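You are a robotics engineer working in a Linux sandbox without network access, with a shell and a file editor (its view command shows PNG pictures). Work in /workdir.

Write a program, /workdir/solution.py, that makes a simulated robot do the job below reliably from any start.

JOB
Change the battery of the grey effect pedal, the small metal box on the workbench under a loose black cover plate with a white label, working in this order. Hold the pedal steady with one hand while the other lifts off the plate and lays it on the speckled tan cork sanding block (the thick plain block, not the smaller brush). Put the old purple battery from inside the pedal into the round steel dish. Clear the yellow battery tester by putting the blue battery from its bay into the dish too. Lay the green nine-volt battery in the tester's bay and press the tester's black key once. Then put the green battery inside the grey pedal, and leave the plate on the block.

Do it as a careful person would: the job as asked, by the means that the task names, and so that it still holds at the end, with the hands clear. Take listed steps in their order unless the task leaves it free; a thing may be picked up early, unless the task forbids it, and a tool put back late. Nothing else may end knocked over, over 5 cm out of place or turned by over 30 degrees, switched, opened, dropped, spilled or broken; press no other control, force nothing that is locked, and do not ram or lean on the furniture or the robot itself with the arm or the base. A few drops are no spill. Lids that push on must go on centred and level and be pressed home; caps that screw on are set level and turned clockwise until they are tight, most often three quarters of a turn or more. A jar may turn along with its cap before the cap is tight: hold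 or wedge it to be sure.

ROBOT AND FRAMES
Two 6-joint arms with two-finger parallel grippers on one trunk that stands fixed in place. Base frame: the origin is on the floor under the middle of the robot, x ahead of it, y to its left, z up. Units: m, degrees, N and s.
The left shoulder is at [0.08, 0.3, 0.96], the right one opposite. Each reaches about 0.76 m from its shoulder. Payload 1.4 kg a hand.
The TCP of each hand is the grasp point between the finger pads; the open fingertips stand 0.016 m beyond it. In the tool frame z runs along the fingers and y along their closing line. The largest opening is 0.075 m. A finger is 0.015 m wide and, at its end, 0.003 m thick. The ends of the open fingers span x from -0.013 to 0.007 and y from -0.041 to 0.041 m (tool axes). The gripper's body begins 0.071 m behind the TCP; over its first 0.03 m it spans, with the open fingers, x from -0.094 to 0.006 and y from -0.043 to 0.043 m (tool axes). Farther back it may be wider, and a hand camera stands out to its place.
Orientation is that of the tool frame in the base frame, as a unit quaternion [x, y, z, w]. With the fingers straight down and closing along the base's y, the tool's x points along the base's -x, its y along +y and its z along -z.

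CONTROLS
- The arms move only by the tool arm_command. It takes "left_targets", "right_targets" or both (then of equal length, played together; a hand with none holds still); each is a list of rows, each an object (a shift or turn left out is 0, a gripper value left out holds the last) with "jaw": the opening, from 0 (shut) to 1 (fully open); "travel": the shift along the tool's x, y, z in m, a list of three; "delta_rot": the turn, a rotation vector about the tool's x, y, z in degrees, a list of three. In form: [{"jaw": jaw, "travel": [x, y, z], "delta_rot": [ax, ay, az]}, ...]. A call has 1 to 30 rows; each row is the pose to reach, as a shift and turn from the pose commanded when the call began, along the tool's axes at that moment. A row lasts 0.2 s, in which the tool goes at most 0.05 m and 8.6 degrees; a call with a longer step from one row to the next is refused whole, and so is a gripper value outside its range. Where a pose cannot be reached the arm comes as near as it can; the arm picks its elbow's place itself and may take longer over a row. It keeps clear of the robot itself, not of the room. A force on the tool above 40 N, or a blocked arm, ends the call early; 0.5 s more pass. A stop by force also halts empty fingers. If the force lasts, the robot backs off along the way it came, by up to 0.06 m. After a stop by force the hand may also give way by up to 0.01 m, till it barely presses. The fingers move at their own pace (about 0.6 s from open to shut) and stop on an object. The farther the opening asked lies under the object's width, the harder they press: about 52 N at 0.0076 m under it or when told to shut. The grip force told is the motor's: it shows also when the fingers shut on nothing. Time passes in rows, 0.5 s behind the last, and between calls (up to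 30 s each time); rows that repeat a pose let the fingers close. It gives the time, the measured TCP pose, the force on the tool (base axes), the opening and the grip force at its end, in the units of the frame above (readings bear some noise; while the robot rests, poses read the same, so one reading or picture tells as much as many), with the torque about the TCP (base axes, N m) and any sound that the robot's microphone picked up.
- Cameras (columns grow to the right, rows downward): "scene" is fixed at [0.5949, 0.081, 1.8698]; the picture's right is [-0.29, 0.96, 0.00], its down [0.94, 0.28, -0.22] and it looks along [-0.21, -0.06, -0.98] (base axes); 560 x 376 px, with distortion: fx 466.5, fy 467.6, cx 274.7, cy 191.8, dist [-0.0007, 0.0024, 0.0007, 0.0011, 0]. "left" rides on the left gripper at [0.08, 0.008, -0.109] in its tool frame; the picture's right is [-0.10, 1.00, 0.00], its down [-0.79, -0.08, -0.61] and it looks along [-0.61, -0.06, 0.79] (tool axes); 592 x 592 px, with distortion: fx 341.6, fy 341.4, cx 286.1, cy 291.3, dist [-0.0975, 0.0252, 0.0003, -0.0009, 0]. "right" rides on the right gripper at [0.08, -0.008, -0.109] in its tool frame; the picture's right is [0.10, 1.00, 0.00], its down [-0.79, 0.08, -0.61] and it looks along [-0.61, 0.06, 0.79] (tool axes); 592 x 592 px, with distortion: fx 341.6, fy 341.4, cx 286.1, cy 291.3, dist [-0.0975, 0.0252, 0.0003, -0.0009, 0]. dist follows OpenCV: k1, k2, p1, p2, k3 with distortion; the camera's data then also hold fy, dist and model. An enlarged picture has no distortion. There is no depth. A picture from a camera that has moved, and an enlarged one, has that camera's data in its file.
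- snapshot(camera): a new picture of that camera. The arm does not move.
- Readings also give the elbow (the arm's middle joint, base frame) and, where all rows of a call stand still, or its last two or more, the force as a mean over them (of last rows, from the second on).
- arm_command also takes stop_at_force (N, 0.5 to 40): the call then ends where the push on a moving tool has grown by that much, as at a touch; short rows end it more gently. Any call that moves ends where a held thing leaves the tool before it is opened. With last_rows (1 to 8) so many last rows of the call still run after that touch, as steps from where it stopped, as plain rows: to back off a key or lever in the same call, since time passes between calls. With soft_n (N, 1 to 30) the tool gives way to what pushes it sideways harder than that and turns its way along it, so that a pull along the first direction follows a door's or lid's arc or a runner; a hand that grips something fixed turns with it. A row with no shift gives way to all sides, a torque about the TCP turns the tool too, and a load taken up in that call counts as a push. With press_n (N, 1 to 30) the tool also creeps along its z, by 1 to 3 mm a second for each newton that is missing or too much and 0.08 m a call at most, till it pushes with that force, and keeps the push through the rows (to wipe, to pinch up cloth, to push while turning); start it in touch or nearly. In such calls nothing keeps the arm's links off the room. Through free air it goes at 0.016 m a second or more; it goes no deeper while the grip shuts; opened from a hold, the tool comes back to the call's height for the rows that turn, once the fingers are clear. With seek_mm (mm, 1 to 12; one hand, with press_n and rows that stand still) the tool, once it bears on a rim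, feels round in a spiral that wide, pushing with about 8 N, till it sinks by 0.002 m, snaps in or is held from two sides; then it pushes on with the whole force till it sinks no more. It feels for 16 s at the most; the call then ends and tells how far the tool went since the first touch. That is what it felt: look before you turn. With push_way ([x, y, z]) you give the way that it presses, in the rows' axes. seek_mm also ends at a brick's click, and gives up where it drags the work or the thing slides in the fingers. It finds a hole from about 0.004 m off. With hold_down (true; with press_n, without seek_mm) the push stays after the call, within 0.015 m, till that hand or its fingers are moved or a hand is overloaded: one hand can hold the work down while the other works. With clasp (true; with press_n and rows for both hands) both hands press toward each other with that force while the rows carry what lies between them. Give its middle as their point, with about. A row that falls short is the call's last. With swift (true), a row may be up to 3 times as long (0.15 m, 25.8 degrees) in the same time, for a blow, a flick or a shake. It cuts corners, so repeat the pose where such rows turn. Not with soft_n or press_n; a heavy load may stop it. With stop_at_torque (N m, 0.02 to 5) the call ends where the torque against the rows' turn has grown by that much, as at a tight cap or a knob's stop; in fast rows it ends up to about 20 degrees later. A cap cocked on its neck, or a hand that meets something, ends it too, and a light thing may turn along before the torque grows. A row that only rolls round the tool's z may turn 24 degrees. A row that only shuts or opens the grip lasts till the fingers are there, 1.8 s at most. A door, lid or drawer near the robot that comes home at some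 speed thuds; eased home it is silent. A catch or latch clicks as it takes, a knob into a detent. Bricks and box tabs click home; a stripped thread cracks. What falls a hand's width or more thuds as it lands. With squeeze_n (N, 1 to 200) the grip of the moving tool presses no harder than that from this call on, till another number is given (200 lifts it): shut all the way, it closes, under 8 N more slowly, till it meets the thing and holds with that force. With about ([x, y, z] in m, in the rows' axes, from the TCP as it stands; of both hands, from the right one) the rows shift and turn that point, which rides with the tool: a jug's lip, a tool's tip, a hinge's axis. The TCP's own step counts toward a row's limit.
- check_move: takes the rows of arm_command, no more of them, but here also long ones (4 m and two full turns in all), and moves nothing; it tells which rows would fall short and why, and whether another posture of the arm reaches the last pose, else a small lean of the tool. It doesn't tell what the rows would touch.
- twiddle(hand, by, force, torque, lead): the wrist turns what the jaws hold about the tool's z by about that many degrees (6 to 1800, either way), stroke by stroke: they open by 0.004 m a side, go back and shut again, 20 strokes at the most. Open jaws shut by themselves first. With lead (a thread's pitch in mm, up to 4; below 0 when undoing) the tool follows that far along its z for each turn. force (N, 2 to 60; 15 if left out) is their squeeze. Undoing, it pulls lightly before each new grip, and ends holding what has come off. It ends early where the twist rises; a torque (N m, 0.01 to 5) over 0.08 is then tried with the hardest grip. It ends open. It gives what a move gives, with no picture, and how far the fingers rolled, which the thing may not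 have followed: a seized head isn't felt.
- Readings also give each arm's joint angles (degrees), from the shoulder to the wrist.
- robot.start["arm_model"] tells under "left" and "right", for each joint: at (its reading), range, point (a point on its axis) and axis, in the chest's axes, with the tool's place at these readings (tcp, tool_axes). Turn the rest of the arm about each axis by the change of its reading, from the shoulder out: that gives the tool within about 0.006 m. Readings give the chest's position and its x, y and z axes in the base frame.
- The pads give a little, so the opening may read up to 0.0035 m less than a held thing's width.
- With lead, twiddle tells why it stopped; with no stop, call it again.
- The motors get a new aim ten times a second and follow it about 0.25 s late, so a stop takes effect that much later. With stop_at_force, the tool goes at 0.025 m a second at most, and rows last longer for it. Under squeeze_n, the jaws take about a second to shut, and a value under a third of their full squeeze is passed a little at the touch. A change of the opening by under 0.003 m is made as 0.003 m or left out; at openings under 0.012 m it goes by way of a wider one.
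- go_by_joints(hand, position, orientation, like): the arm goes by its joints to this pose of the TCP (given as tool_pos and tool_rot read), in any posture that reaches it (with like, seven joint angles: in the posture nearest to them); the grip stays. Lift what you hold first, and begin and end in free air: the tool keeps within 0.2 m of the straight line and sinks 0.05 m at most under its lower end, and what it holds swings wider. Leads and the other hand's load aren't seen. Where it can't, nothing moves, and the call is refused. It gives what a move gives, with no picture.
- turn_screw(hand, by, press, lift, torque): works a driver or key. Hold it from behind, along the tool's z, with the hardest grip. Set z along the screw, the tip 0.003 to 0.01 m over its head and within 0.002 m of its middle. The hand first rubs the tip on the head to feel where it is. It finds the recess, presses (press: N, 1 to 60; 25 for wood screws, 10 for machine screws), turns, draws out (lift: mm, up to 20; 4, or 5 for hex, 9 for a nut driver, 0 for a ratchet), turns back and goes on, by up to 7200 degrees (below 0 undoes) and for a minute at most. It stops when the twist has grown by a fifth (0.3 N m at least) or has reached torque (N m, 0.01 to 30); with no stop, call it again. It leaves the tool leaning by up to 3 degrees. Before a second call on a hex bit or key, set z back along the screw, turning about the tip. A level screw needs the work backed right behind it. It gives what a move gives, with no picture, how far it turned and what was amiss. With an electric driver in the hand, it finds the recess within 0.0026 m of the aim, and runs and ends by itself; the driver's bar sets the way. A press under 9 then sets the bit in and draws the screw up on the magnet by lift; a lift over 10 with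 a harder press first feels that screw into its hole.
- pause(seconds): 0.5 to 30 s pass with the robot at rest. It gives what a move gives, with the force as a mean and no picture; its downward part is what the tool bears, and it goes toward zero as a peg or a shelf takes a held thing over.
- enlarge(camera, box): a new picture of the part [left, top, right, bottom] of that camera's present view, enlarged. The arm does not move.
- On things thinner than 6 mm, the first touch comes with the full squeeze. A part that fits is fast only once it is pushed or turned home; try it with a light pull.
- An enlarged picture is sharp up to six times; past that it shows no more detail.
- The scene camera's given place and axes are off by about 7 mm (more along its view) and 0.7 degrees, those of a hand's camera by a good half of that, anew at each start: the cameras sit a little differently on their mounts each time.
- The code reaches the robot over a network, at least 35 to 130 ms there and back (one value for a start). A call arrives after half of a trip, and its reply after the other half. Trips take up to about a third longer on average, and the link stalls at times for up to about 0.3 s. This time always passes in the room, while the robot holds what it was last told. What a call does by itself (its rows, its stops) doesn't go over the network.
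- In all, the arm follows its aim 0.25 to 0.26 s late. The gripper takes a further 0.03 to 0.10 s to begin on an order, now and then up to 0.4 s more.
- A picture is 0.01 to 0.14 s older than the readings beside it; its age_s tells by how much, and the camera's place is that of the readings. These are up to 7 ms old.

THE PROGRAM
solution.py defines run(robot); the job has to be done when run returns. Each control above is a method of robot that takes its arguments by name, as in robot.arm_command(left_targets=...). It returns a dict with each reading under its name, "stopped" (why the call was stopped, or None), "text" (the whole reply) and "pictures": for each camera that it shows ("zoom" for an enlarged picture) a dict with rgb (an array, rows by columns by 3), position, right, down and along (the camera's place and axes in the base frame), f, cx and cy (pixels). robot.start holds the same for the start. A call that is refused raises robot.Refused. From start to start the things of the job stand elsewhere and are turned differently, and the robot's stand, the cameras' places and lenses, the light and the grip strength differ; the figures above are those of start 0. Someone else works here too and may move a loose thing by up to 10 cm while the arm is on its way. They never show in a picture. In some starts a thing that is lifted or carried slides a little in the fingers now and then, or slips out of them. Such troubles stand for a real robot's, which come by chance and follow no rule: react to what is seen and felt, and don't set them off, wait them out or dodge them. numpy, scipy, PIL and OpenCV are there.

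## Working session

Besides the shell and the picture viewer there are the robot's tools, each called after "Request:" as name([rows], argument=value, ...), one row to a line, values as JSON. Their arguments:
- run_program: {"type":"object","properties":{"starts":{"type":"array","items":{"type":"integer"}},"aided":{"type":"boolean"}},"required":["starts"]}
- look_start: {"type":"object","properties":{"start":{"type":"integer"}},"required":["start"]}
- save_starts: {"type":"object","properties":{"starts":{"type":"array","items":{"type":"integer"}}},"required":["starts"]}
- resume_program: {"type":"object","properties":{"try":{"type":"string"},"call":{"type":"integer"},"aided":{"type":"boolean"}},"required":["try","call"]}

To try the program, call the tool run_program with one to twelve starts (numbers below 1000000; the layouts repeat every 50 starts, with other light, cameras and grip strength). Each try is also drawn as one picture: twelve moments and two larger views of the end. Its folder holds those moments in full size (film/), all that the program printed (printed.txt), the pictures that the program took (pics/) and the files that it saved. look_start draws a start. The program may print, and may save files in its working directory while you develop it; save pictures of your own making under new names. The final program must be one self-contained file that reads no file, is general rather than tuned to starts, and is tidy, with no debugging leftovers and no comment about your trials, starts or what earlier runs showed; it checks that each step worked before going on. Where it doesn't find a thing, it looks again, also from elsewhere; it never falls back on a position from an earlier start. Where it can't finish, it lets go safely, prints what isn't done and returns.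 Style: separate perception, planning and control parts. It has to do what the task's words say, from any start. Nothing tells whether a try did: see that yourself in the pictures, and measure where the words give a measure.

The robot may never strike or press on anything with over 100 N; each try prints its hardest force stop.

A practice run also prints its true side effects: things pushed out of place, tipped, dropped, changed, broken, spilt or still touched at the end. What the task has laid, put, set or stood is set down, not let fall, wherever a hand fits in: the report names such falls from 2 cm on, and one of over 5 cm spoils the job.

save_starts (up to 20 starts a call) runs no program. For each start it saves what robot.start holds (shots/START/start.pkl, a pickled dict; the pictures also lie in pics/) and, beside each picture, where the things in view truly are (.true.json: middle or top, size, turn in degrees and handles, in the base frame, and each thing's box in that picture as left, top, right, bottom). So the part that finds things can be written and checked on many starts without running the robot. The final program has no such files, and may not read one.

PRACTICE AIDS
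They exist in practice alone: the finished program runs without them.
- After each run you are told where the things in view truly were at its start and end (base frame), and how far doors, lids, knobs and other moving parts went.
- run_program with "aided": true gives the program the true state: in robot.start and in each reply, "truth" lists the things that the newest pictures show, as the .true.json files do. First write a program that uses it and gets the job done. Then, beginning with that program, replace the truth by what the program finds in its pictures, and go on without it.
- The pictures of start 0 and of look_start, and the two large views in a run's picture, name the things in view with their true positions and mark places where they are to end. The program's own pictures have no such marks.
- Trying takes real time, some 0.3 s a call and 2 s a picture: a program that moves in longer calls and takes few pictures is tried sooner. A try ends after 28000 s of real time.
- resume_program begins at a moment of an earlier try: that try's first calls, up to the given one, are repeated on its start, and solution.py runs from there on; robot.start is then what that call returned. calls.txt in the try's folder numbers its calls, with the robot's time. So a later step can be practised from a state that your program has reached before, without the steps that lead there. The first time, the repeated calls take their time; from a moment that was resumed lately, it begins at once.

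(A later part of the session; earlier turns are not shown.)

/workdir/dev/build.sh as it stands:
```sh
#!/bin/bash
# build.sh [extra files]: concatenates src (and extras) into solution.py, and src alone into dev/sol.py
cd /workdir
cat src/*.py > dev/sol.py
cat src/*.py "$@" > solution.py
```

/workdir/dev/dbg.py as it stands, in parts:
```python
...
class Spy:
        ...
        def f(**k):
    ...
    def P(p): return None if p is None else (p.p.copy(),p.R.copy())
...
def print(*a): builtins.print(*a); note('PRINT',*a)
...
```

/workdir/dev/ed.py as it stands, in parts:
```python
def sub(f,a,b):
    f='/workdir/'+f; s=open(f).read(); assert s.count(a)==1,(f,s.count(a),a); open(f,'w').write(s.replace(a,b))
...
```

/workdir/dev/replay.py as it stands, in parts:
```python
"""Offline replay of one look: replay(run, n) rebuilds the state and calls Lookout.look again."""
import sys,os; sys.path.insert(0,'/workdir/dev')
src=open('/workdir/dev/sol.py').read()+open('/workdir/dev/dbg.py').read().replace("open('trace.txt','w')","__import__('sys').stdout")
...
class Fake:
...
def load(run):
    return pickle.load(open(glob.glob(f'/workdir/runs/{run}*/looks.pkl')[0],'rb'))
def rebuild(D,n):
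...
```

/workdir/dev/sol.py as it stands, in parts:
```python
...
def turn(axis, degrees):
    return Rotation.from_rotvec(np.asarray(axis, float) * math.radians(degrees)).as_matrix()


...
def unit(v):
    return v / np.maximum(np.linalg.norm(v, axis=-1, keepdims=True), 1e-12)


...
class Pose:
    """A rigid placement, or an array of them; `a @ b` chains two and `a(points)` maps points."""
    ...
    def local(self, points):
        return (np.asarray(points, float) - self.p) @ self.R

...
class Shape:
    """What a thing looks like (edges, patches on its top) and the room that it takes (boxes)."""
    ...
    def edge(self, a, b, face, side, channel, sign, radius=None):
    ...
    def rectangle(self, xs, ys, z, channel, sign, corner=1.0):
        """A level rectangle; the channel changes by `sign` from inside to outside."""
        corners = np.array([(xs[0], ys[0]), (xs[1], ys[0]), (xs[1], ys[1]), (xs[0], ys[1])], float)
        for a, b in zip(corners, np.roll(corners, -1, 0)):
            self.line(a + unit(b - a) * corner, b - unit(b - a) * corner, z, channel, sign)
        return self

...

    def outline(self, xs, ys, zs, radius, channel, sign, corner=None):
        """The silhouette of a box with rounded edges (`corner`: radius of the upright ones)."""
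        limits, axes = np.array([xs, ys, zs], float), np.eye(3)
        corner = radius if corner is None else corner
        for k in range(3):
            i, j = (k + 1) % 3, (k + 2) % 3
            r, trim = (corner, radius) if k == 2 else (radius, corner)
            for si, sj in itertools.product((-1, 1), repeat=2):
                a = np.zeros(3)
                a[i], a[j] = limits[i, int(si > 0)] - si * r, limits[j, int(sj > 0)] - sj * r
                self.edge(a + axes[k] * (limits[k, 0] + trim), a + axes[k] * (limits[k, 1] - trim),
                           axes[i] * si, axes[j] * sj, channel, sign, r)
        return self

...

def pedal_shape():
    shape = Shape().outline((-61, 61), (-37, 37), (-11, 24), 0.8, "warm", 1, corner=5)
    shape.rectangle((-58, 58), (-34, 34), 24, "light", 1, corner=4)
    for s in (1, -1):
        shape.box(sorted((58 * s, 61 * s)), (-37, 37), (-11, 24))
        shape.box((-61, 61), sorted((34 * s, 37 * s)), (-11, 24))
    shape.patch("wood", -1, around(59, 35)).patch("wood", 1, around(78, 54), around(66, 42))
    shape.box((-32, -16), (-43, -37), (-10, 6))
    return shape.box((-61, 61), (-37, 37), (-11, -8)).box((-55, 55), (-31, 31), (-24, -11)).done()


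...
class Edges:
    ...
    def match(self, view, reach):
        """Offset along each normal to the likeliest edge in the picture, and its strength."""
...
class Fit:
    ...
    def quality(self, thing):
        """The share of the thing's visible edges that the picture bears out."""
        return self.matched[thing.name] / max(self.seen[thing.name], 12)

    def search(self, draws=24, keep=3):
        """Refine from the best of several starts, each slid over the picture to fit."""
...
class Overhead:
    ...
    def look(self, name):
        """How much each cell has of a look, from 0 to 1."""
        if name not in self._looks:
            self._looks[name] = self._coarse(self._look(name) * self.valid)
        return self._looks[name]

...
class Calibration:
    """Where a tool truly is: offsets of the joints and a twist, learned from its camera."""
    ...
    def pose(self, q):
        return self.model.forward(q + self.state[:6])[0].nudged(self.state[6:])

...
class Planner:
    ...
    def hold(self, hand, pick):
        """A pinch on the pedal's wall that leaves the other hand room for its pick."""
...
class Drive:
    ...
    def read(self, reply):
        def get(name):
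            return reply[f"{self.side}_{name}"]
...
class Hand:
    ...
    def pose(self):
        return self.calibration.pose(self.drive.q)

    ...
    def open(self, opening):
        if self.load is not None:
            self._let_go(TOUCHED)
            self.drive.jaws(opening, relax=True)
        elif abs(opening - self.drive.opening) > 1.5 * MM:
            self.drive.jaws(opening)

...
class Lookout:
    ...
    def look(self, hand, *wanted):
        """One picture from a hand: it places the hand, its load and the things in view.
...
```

View /workdir/view/a.png

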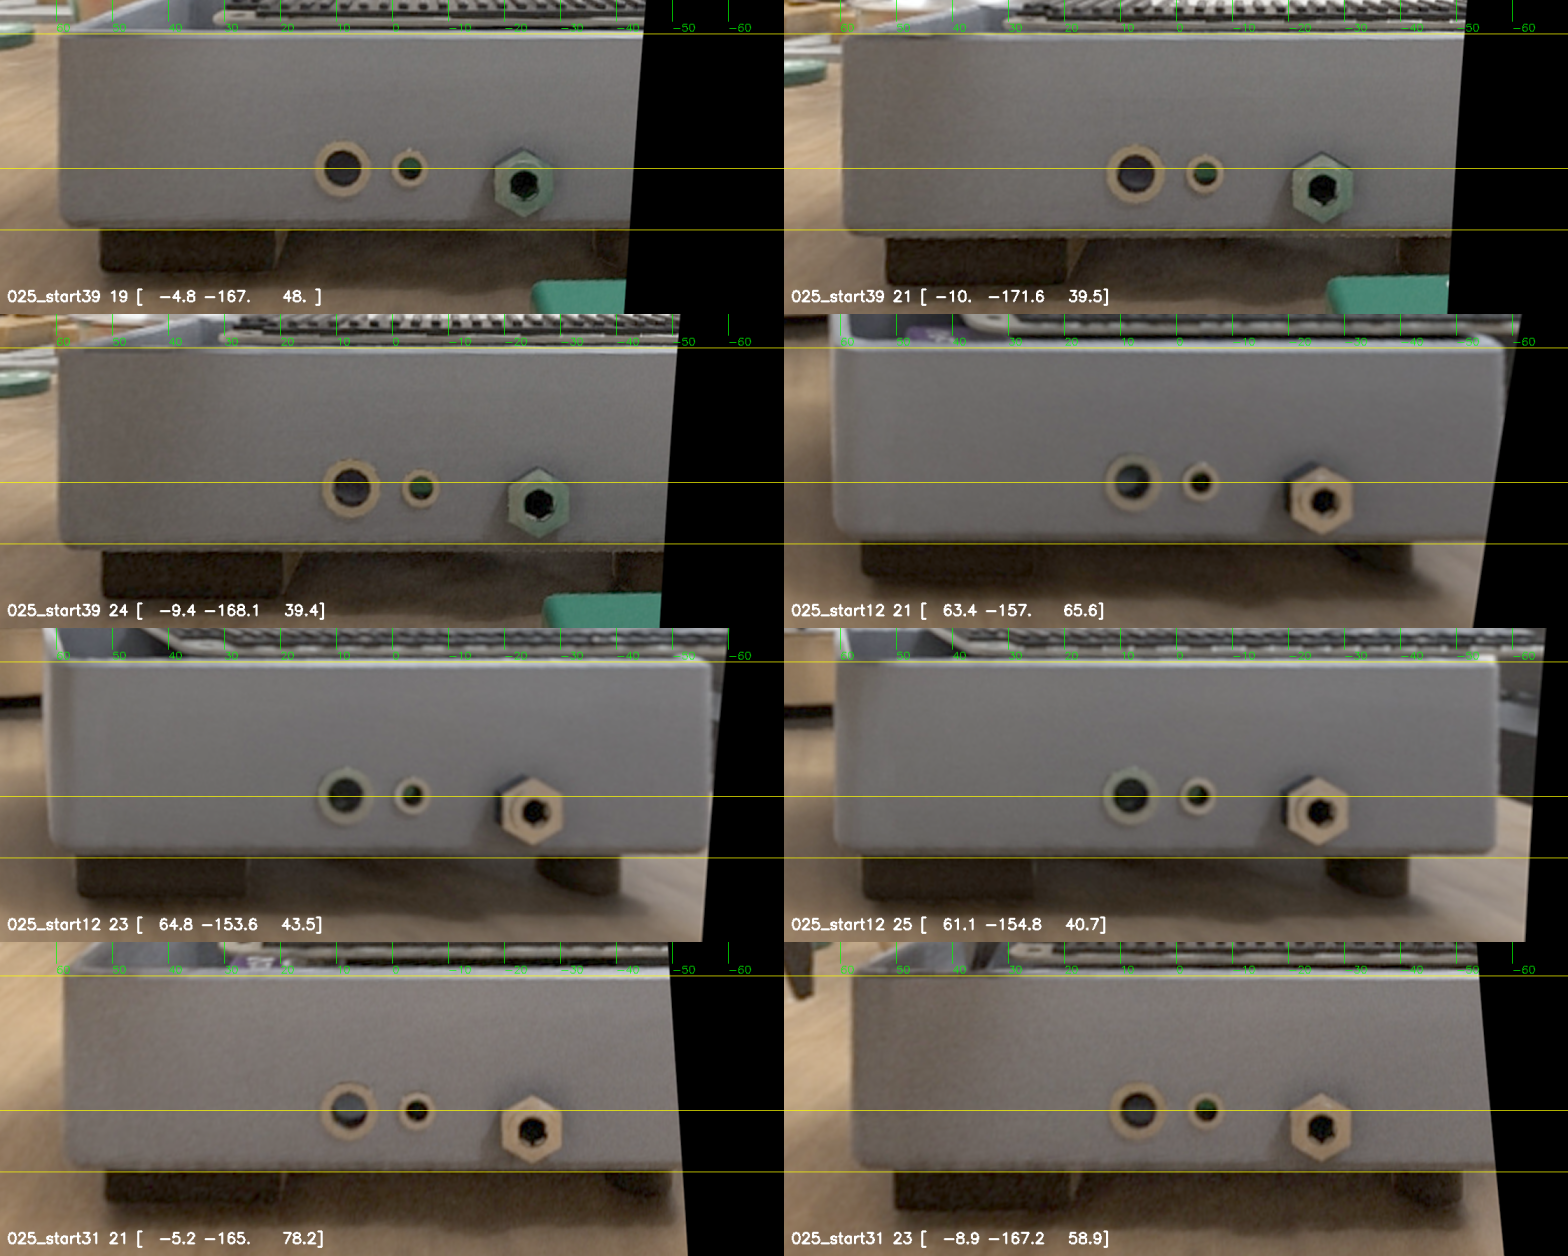

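```bash
cd /workdir; cp -r src dev/src_025; cat > /tmp/e.py <<'E'
import sys; sys.path.insert(0,'/workdir/dev')
from ed import *
sub('src/20_shapes.py','''    def outline(self, xs, ys''','''    def socket(self, middle, radius):
        """A dark round hole in a wall that faces -y."""
        ring = [turn(Y, angle)[:, 0] for angle in range(0, 361, 36)]
        for a, b in zip(ring, ring[1:]):
            self.edge(middle + radius * a, middle + radius * b, -Y, unit(a + b), "light", 1)
        return self

    def outline(self, xs, ys''')
sub('src/20_shapes.py','''def pedal_shape():
    shape = Shape().outline((-61, 61), (-37, 37), (-11, 24), 0.8, "warm", 1, corner=5)
    shape.rectangle((-58, 58), (-34, 34), 24, "light", 1, corner=4)
''','''def pedal_shape():
    """Seen from low down, the sockets in its side tell how far off it is."""
    shape = Shape().outline((-61, 61), (-37, 37), (-11, 24), 0.8, "warm", 1, corner=5)
    shape.rectangle((-58, 58), (-34, 34), 24, "light", 1, corner=4)
    side = Shape().socket((8, -37.5, 0), 3.1).socket((-4, -37.5, 0), 1.9).socket((-24, -40, -2), 2.4)
    shape.side_rows = np.array(shape.rows + side.rows)
''')
E
cat dev/ed.py | head -20; python3 /tmp/e.py; cp dev/sol.py /tmp/sol_old.py; dev/build.sh dev/dbg.py
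cat > dev/t47.py <<'E'
"""Sequential replay of the looks during the approach to the hold."""
import sys,os
from replay import *
import replay as rp,re
rp._out=open('/dev/null','w'); P=builtins.print
for run in sys.argv[1:]:
    D=load(run); lines=open(glob.glob(f'/workdir/runs/{run}*/trace.txt')[0]).read().split('\n')
    i=next(k for k,l in enumerate(lines) if l.startswith(' approach') and 'pedal' in l); ns=[]
    for l in lines[i+1:]:
        if 'lowered' in l and 'slack\': 0.0025' in l or l.startswith((' approach','PRINT')): break
        m=re.match(r'  look #(\d+)',l)
        if m: ns.append(int(m[1]))
    res=[]
    for side in (False,True):
        job,L,by=rebuild(D,ns[0]); os.chdir('/tmp/rp'); hand=job.crew.right; s=job.scene
        if not side: s.pedal.shape.side_rows=None
        o=[]; p0=s.pedal.pose.p.copy()
        for n in ns:
            L=next(l for l in D['looks'] if l.get('n')==n); f=Fake({},L); job.robot.pic,job.robot.picn=f.pic,n
            hand.drive.q,hand.drive.opening=L['hands']['right']['q'],L['hands']['right']['opening']
            job.lookout.look(hand,s.pedal); q=[f.quality(s.pedal) for f in rp._fits if 'pedal' in f.matched][-1]
            o.append('%.2f'%q)
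        res.append((s.pedal.pose.local(hand.pose.p)*1e3,(s.pedal.pose.p-p0)[:2]*1e3,' '.join(o)))
    P(run,re.search(r'yaw \S+ pitch \S+',lines[i])[0],'old drift',res[0][1],res[0][2],'| new drift',res[1][1],res[1][2],'| hand new-old',res[1][0]-res[0][0])
E
cd dev; OMP_NUM_THREADS=1 timeout 550 python3 t47.py 025_start39 025_start12 025_start4 025_start31 025_start32 025_start33 025_start35 025_start37 021_start39 021_start34 020_start29 019_start18 020_start22 020_start30
```

```text
def sub(f,a,b):
    f='/workdir/'+f; s=open(f).read(); assert s.count(a)==1,(f,s.count(a),a); open(f,'w').write(s.replace(a,b))
def between(f,a,b,new):
    f='/workdir/'+f; s=open(f).read(); i=s.index(a); j=s.index(b,i) if b else len(s); open(f,'w').write(s[:i]+new+s[j:])
025_start39 yaw 62 pitch 55 old drift [-1.2 -0.6] 0.86 0.72 0.69 0.76 | new drift [-0.9  0.1] 0.86 0.73 0.71 0.76 | hand new-old [-1.8 -2.4  0.5]
025_start12 yaw 90 pitch 55 old drift [-0.5  4.1] 0.89 0.86 0.78 0.79 | new drift [-0.5  4.2] 0.90 0.88 0.82 0.83 | hand new-old [-0.   0.2 -0.1]
025_start4 yaw 53 pitch 55 old drift [-1.4  2.9] 0.00 0.43 0.37 | new drift [-1.   3.3] 0.00 0.43 0.34 | hand new-old [-1.6 -1.4  0.3]
025_start31 yaw 61 pitch 45 old drift [-0.3  1.6] 0.89 0.82 0.89 0.87 0.87 | new drift [-0.4  1.6] 0.90 0.84 0.90 0.88 0.89 | hand new-old [ 0.4  0.1 -0.1]
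025_start32 yaw 52 pitch 50 old drift [-0.7  3.4] 0.88 0.88 0.89 | new drift [-0.3  3.4] 0.88 0.87 0.89 | hand new-old [-1.  -0.7  0.2]
025_start33 yaw 61 pitch 45 old drift [-0.2  2. ] 0.89 0.88 | new drift [-0.2  2. ] 0.89 0.89 | hand new-old [ 0.2  0.1 -0. ]
025_start35 yaw 61 pitch 55 old drift [-1.5  1. ] 0.84 0.85 0.72 | new drift [-0.4  1.2] 0.85 0.81 0.72 | hand new-old [-2.9 -1.4  0.4]
025_start37 yaw 61 pitch 55 old drift [-0.6  0.8] 0.87 0.81 | new drift [-0.2  0.9] 0.87 0.80 | hand new-old [-1.3 -1.1  0.3]
021_start39 yaw 62 pitch 55 old drift [-1.2 -0.4] 0.06 0.82 0.86 | new drift [-0.9 -0.2] 0.07 0.82 0.85 | hand new-old [-1.6 -0.9  0.3]
021_start34 yaw 90 pitch 55 old drift [-1.4  2.6] 0.95 0.94 0.92 | new drift [-1.5  2.8] 0.95 0.92 0.91 | hand new-old [ 0. -0. -0.]
020_start29 yaw 90 pitch 55 old drift [-1.2  2.3] 0.91 0.86 | new drift [-1.3  2.7] 0.92 0.87 | hand new-old [-0.  -0.3  0.1]
019_start18 yaw 90 pitch 55 old drift [-1.2  4. ] 0.94 0.90 0.90 | new drift [-1.3  4.2] 0.93 0.91 0.90 | hand new-old [-0.   0.2 -0.1]
020_start22 yaw 90 pitch 50 old drift [-0.6  3.6] 0.80 0.00 | new drift [-0.6  3.7] 0.80 0.00 | hand new-old [-0.1 -0.3  0. ]
020_start30 yaw 53 pitch 40 old drift [-0.2  1.4] 0.91 0.89 | new drift [-0.2  1.5] 0.91 0.90 | hand new-old [ 0. -0.  0.]
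```

```bash
cd /workdir/dev; OMP_NUM_THREADS=1 timeout 550 python3 t47.py 025_start39; cd /tmp/rp; python3 -c "
import cv2,numpy as np
cv2.imwrite('/workdir/view/a.png',np.vstack([cv2.resize(cv2.imread('v%03d_right.jpg'%n)[130:420,330:888],None,fx=2,fy=2,interpolation=cv2.INTER_CUBIC) for n in (19,21,26)]))"; cat /workdir/src/34_scene.py | sed -n 1,135p
```

```text
025_start39 yaw 62 pitch 55 old drift [-1.2 -0.6] 0.86 0.72 0.69 0.76 | new drift [-0.9  0.1] 0.86 0.73 0.71 0.76 | hand new-old [-1.8 -2.4  0.5]
# ======================================================================================
# Perception: keeping track of the things
# ======================================================================================

class Scene:
    """Where the things of the job are believed to be."""

    def __init__(self):
        self.pedal, self.plate = Thing("pedal", pedal_shape()), Thing("plate", plate_shape())
        self.tester, self.block = Thing("tester", tester_shape()), Thing("block", block_shape())
        self.dish = Thing("dish", dish_shape())
        self.purple, self.blue, self.green = self.batteries = [
            Thing(f"{colour} battery", battery_shape(colour)) for colour in ("purple", "blue", "green")]
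        self.things = [self.plate, self.pedal, self.tester, self.block, self.dish, *self.batteries]

    def standing(self, *but):
        return [t for t in self.things if t.pose is not None and not t.held and t not in but]

    def covered(self, thing):
        """Whether the plate lies over a thing."""
        if self.plate.pose is None or thing.pose is None or self.plate.held:
            return False
        offset = self.plate.pose.p - thing.pose.p
        return np.linalg.norm(offset[:2]) < 0.04 and offset[2] > 0.01

    def exposed(self):
        """The things worth looking for: not those in a hand or under the plate."""
        for thing in self.things:
            hidden = (thing is self.block and self.covered(thing)
                      or thing is self.purple and self.covered(self.pedal))
            if not thing.held and not hidden:
                yield thing

    def loose(self, thing):
        """Whether a thing may lie on others, in any attitude."""
        return thing in self.batteries or (thing is self.plate and thing.pose is not None)

    def support(self, xy, *but):
        """The height of the uppermost surface at a place."""
        heights = BENCH + np.arange(140) * 0.5 * MM
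        column = np.c_[np.tile(xy[:2], (len(heights), 1)), heights]
        solid = [heights[t.shape.distance(t.pose.local(column)) < 0.2 * MM] for t in self.standing(*but)]
        return np.concatenate([[BENCH], *solid]).max()

    def skyline(self, xy, radius, *but):
        """The top of the tallest thing within a radius of a place."""
        tops = [BENCH]
        for thing in self.standing(*but):
            beside = np.abs(thing.pose.local([*xy[:2], thing.pose.p[2]])) - thing.shape.extent
            if np.linalg.norm(np.maximum(beside, 0)) < radius:
                tops.append(thing.top)
        return max(tops)

    def floors(self, thing, pose):
        """Heights on which a thing may lie level: under its middle, and under all of it."""
        if thing is self.plate:
            return [self.skyline(pose.p, MM, thing)]
        spots = [pose.p, *pose(np.array(list(itertools.product((-0.8, 0.8), repeat=3))) * thing.shape.extent)]
        heights = [self.support(spot, thing) for spot in spots]
        return sorted({heights[0], max(heights)})

    def settled(self, thing):
        """The level pose on a surface that is nearest to where the thing is believed to be."""
        axes, half = upright(thing)
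        frame = thing.pose @ axes
        z = min(self.floors(thing, thing.pose) + half[2], key=lambda z: abs(z - frame.p[2]))
        return Pose((*frame.p[:2], z), turn(Z, frame.yaw)) @ axes.inverse()

    @staticmethod
    def borne_out(fit, thing):
        if fit.seen[thing.name] < 14:
            return False
        if thing.shape.colour is None:
            return fit.quality(thing) >= 0.52
        return fit.quality(thing) >= 0.6 and fit.colouring(thing) > 0.3

    def track(self, view, camera_spread, screens=(), close=True):
        """Match a picture with the beliefs; gives the fit, the things in it, and those missing.

        Only a close picture moves a belief. `screens` are further things that hide others.
        """
        others = self.standing() + list(screens)
        subjects = [t for t in self.standing() if len(Edges(view, view.pose, t, others)) >= 14
                    and not (close and np.linalg.norm(t.pose.p - view.pose.p) > 0.42)]
        fit, missing = None, []
        while subjects:
            last, fit = fit, Fit(view, camera_spread,
                                 [(t, t.doubt if close else t.doubt + ROUGH) for t in subjects],
                                 [t for t in others if t not in subjects])
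            if last is None:
                fit.search()
            else:
                fit.poses = [last.camera] + [last.pose_of(thing) for thing in subjects]
                fit.refine((3, 2, 1.5, 1.5))
            found = [thing for thing in subjects if self.borne_out(fit, thing)]
            missing += [t for t in subjects if t not in found and fit.quality(t) < 0.35
                        and fit.seen[t.name] >= 20 and fit.shown[t.name] > 0.4]
            if found == subjects:
                level = np.diag([0, 0, 1, 1, 1, 0])
                for thing in found * close:
                    thing.pose, thing.trust = fit.pose_of(thing), max(thing.trust, fit.quality(thing))
                    thing.doubt = FINE + level @ fit.covariance(thing) @ level
                return fit, found, missing
            subjects = found
        return None, [], missing

    def find(self, thing, view, camera, screens=(), least=0.0):
        """Look all over a picture for a match of at least this quality; tells if there is one."""
        others, best = self.standing(thing) + list(screens), (0, None)
        for odds, pose, doubt in self._guesses(thing, view, camera):
            fit = Fit(view, spread(0, 0), [(thing.at(pose), doubt)], others, camera)
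            fit.search(draws=16 if doubt is TUMBLED else 8, keep=2)
            quality, shown = fit.quality(thing), fit.shown[thing.name]
            merit = odds + quality * min(1, 0.7 + shown / 2) - 0.004 * fit.cost
            if (merit > best[0] and shown > 0.3 + 0.3 * thing.trust and quality >= least
                    and self.borne_out(fit, thing) and not self._clashes(thing, fit.pose_of(thing))):
                best = merit, fit
                if merit > 0.87:
                    break
        if best[1] is None:
            return False
        self._adopt(thing, best[1].pose_of(thing), best[1].covariance(thing))
        return True

    def _clashes(self, thing, pose):
        """Whether a pose would put a thing well inside another that has been measured."""
        core = pose(0.6 * thing.shape.balls[:, :3])
        return self.loose(thing) and any(
            other.measured and other.shape.distance(other.pose.local(core)).min() < -2 * MM
            for other in self.standing(thing))

    def _adopt(self, thing, pose, doubt):
        """Believe a pose, the way round that is likeliest, and level if it is nearly so."""
        twins = [pose @ twin for twin in thing.shape.twins]
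        if thing.pose is not None:
```

View /workdir/view/a.png

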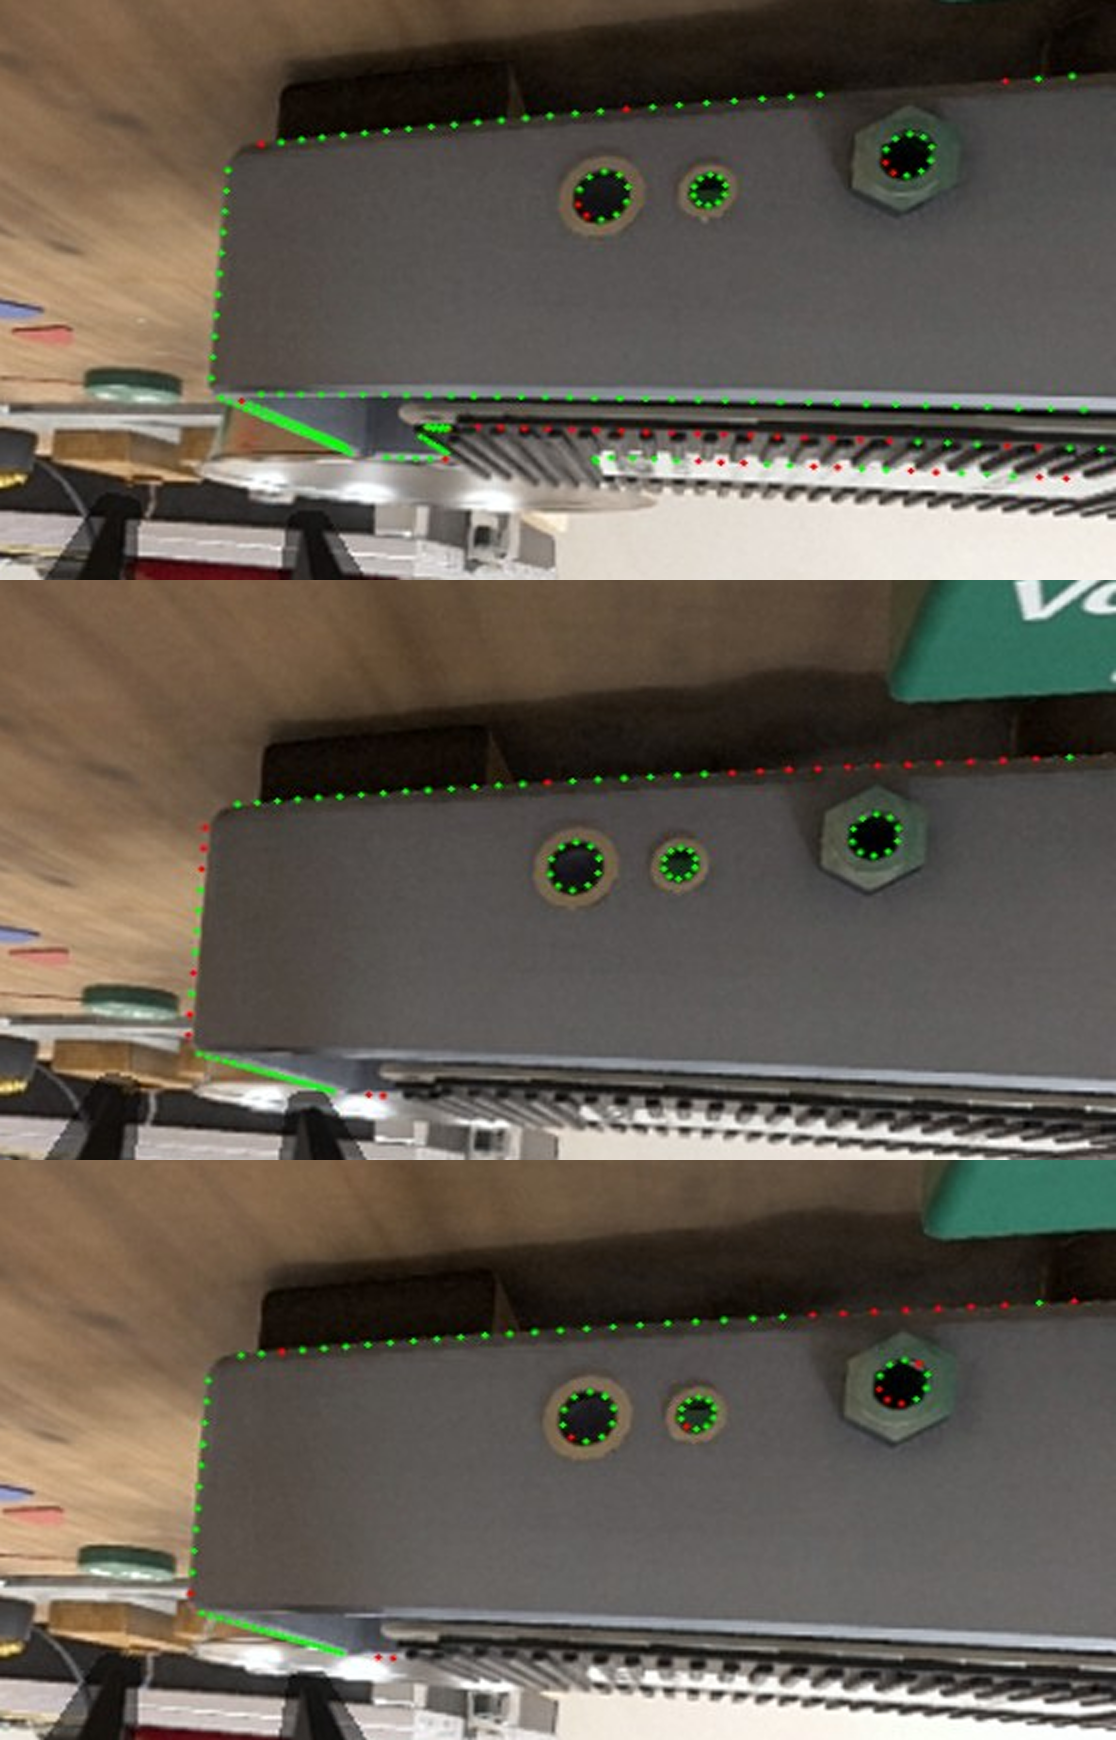

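```bash
cd /workdir; python3 - <<'E'
import sys; sys.path.insert(0,'/workdir/dev')
from ed import *
sub('src/20_shapes.py','0.8, "warm", 1, corner=5)','0.8, "warm", 1, corner=6)')
sub('dev/t47.py',"""    P(run,re.search""","""    LL=[l for l in D['looks'] if 'n' in l]; k=[l['n'] for l in LL].index(ns[-1]); c=Calibration(hand.drive.model); c.state=LL[k+1]['hands']['right']['state']
    rec=Pose(*dict(LL[k]['after'])['pedal']).local(c.pose(LL[k]['hands']['right']['q']).p)*1e3
    P(run,re.search(r'yaw \\S+ pitch \\S+',lines[i])[0],'old-rec',res[0][0]-rec,res[0][2],'new-rec',res[1][0]-rec,res[1][2]); continue
    P(run,re.search""")
E
dev/build.sh dev/dbg.py; cd dev; OMP_NUM_THREADS=1 timeout 550 python3 t47.py 025_start39 021_start39 025_start4 025_start12  025_start31 025_start32 025_start33 025_start35 025_start37 021_start37 020_start29 020_start30
```

```text
025_start39 yaw 62 pitch 55 old-rec [ 0.3  5.  -0.3] 0.84 0.71 0.62 0.76 new-rec [ 1.3  6.  -0.5] 0.86 0.78 0.75 0.81
021_start39 yaw 62 pitch 55 old-rec [-1.1  5.  -0.2] 0.12 0.81 0.80 new-rec [ 1.6  6.  -0.6] 0.07 0.84 0.88
025_start4 yaw 53 pitch 55 old-rec [-0.5 -0.1  0. ] 0.00 0.41 0.46 new-rec [-1.5 -1.   0.1] 0.00 0.32 0.54
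025_start12 yaw 90 pitch 55 old-rec [-0.   0.6 -0.2] 0.87 0.86 0.79 0.80 new-rec [-0.1  0.6 -0.3] 0.89 0.87 0.82 0.83
025_start31 yaw 61 pitch 45 old-rec [-0.2  0.   0. ] 0.89 0.86 0.89 0.90 0.87 new-rec [ 0.2  0.2 -0.1] 0.91 0.87 0.90 0.91 0.90
025_start32 yaw 52 pitch 50 old-rec [-0.4  0.1  0. ] 0.90 0.89 0.90 new-rec [-0.9 -0.3  0.2] 0.90 0.88 0.90
025_start33 yaw 61 pitch 45 old-rec [-0.2  0.   0. ] 0.88 0.89 new-rec [ 0.1  0.2 -0. ] 0.89 0.89
025_start35 yaw 61 pitch 55 old-rec [-1.4 -0.7  0.2] 0.84 0.84 0.71 new-rec [-2.8 -1.3  0.4] 0.86 0.80 0.72
025_start37 yaw 61 pitch 55 old-rec [-1.9 -0.2  0.2] 0.85 0.77 new-rec [-1.2 -0.   0.1] 0.86 0.81
021_start37 yaw 62 pitch 55 old-rec [-2.8 -1.3  0.6] 0.88 0.86 0.75 new-rec [-1.5 -0.5  0.1] 0.89 0.87 0.85
020_start29 yaw 90 pitch 55 old-rec [ 0.  -0.2  0. ] 0.91 0.84 new-rec [ 0.  -0.4  0.1] 0.91 0.85
020_start30 yaw 53 pitch 40 old-rec [-0.3  0.   0. ] 0.91 0.90 new-rec [ 0.   0.1 -0. ] 0.91 0.91
```

```bash
cd /workdir/runs; grep -A14 -m1 'approach.*pedal' 025_start4/trace.txt | cut -c1-220; cd 025_start4; ls v0[12]*; python3 -c "
import cv2,numpy as np,glob
fs=sorted(glob.glob('v0[12]*right.jpg'))[-4:]; print(fs)
cv2.imwrite('/workdir/view/a.png',np.vstack([np.hstack([cv2.imread(f)[0:480,100:888] for f in fs[i:i+2]]) for i in (0,2)]))"
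```

```text
 approach right pedal cost 2.82 at [ 574.7 -103.6  935.5] yaw 53 pitch 55 roll 0 open 22
   #18 t=62 right rows=11  [ 572.2 -106.2  976.2] w=22.1 g=0 F= [ 4.6  1.5 -0.1]
  look #19 right 2.6s/m57 corr [ 1.4  0.4 -1.4  0.3 -0.5  0. ] pla 0.72/137 e[2.1 2.2 0.5]-2 | ped 0.00/0 e[2.  6.3 0. ]-0 | blo? 0.16/12 e[3.2 3.7 0. ]0 | dis 0.78/65 e[ 3.1  3.3 -0. ]
   #20 t=66 right rows=3  [ 571.5 -104.3  959.5] w=22.1 g=0 F= [-5.1 -2.1 -1.2]
  look #21 right 2.8s/m57 corr [ 0.4 -2.3  1.1 -0.   0.1 -0.2] pla 0.64/58 e[2.1 1.2 0.5]-1 | ped 0.43/15 e[1.2 6.6 0. ]-1 | tes 0.67/31 e[1.2 6.7 0. ]0
  steer miss [ 3.6  1.  -1.  -0.2] angle 0.2
   #22 t=70 right rows=2  [ 569.7 -101.7  959.8] w=22.1 g=0 F= [-2.1 -0.6 -0.5]
  look #23 right 1.8s/m56 corr [ 0.1  0.2 -0.1 -0.1  0.   0. ] pla 0.69/61 e[2.3 0.7 0.5]-1 | ped 0.41/9 e[1.1 6.9 0. ]-1 | tes 0.58/22 e[1.1 6.8 0. ]-0
  steer miss [ 0.7 -0.2 -1.3 -0.2] angle 1.5
   #24 t=73 right rows=5  [ 568.7 -101.5  942.5] w=22.1 g=0 F= [ 0.  -0.7  2. ]
  lowered; off by [-0.5 -0.1  0. ] () {'slack': 0.0025}
   #25 t=75 right rows=1 jaw=0.0 [ 572.9 -100.3  947.7] w=5.5 g=23 F= [-5.  -4.1  2.8]
 approach left plate cost 4.62 at [441.9 -61.9 936.8] yaw -1 pitch 35 roll 0 open 75
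   #26 t=76 left rows=26  [ 272.7  338.2 1055.9] w=75.0 g=0 F= [ 2.  -1.1  2.5] stopped=stopped in row 1 (right hand): the held thing left the tool; the commanded pose is now the measured one stopped in row 1 (right hand
PRINT Trying again: the left arm stopped (stopped in row 1 (right hand): the held thing left the tool; the commanded pose is now the measured one).
v012_right.jpg
v014_right.jpg
v016_right.jpg
v019_right.jpg
v021_right.jpg
v023_right.jpg
['v016_right.jpg', 'v019_right.jpg', 'v021_right.jpg', 'v023_right.jpg']
```

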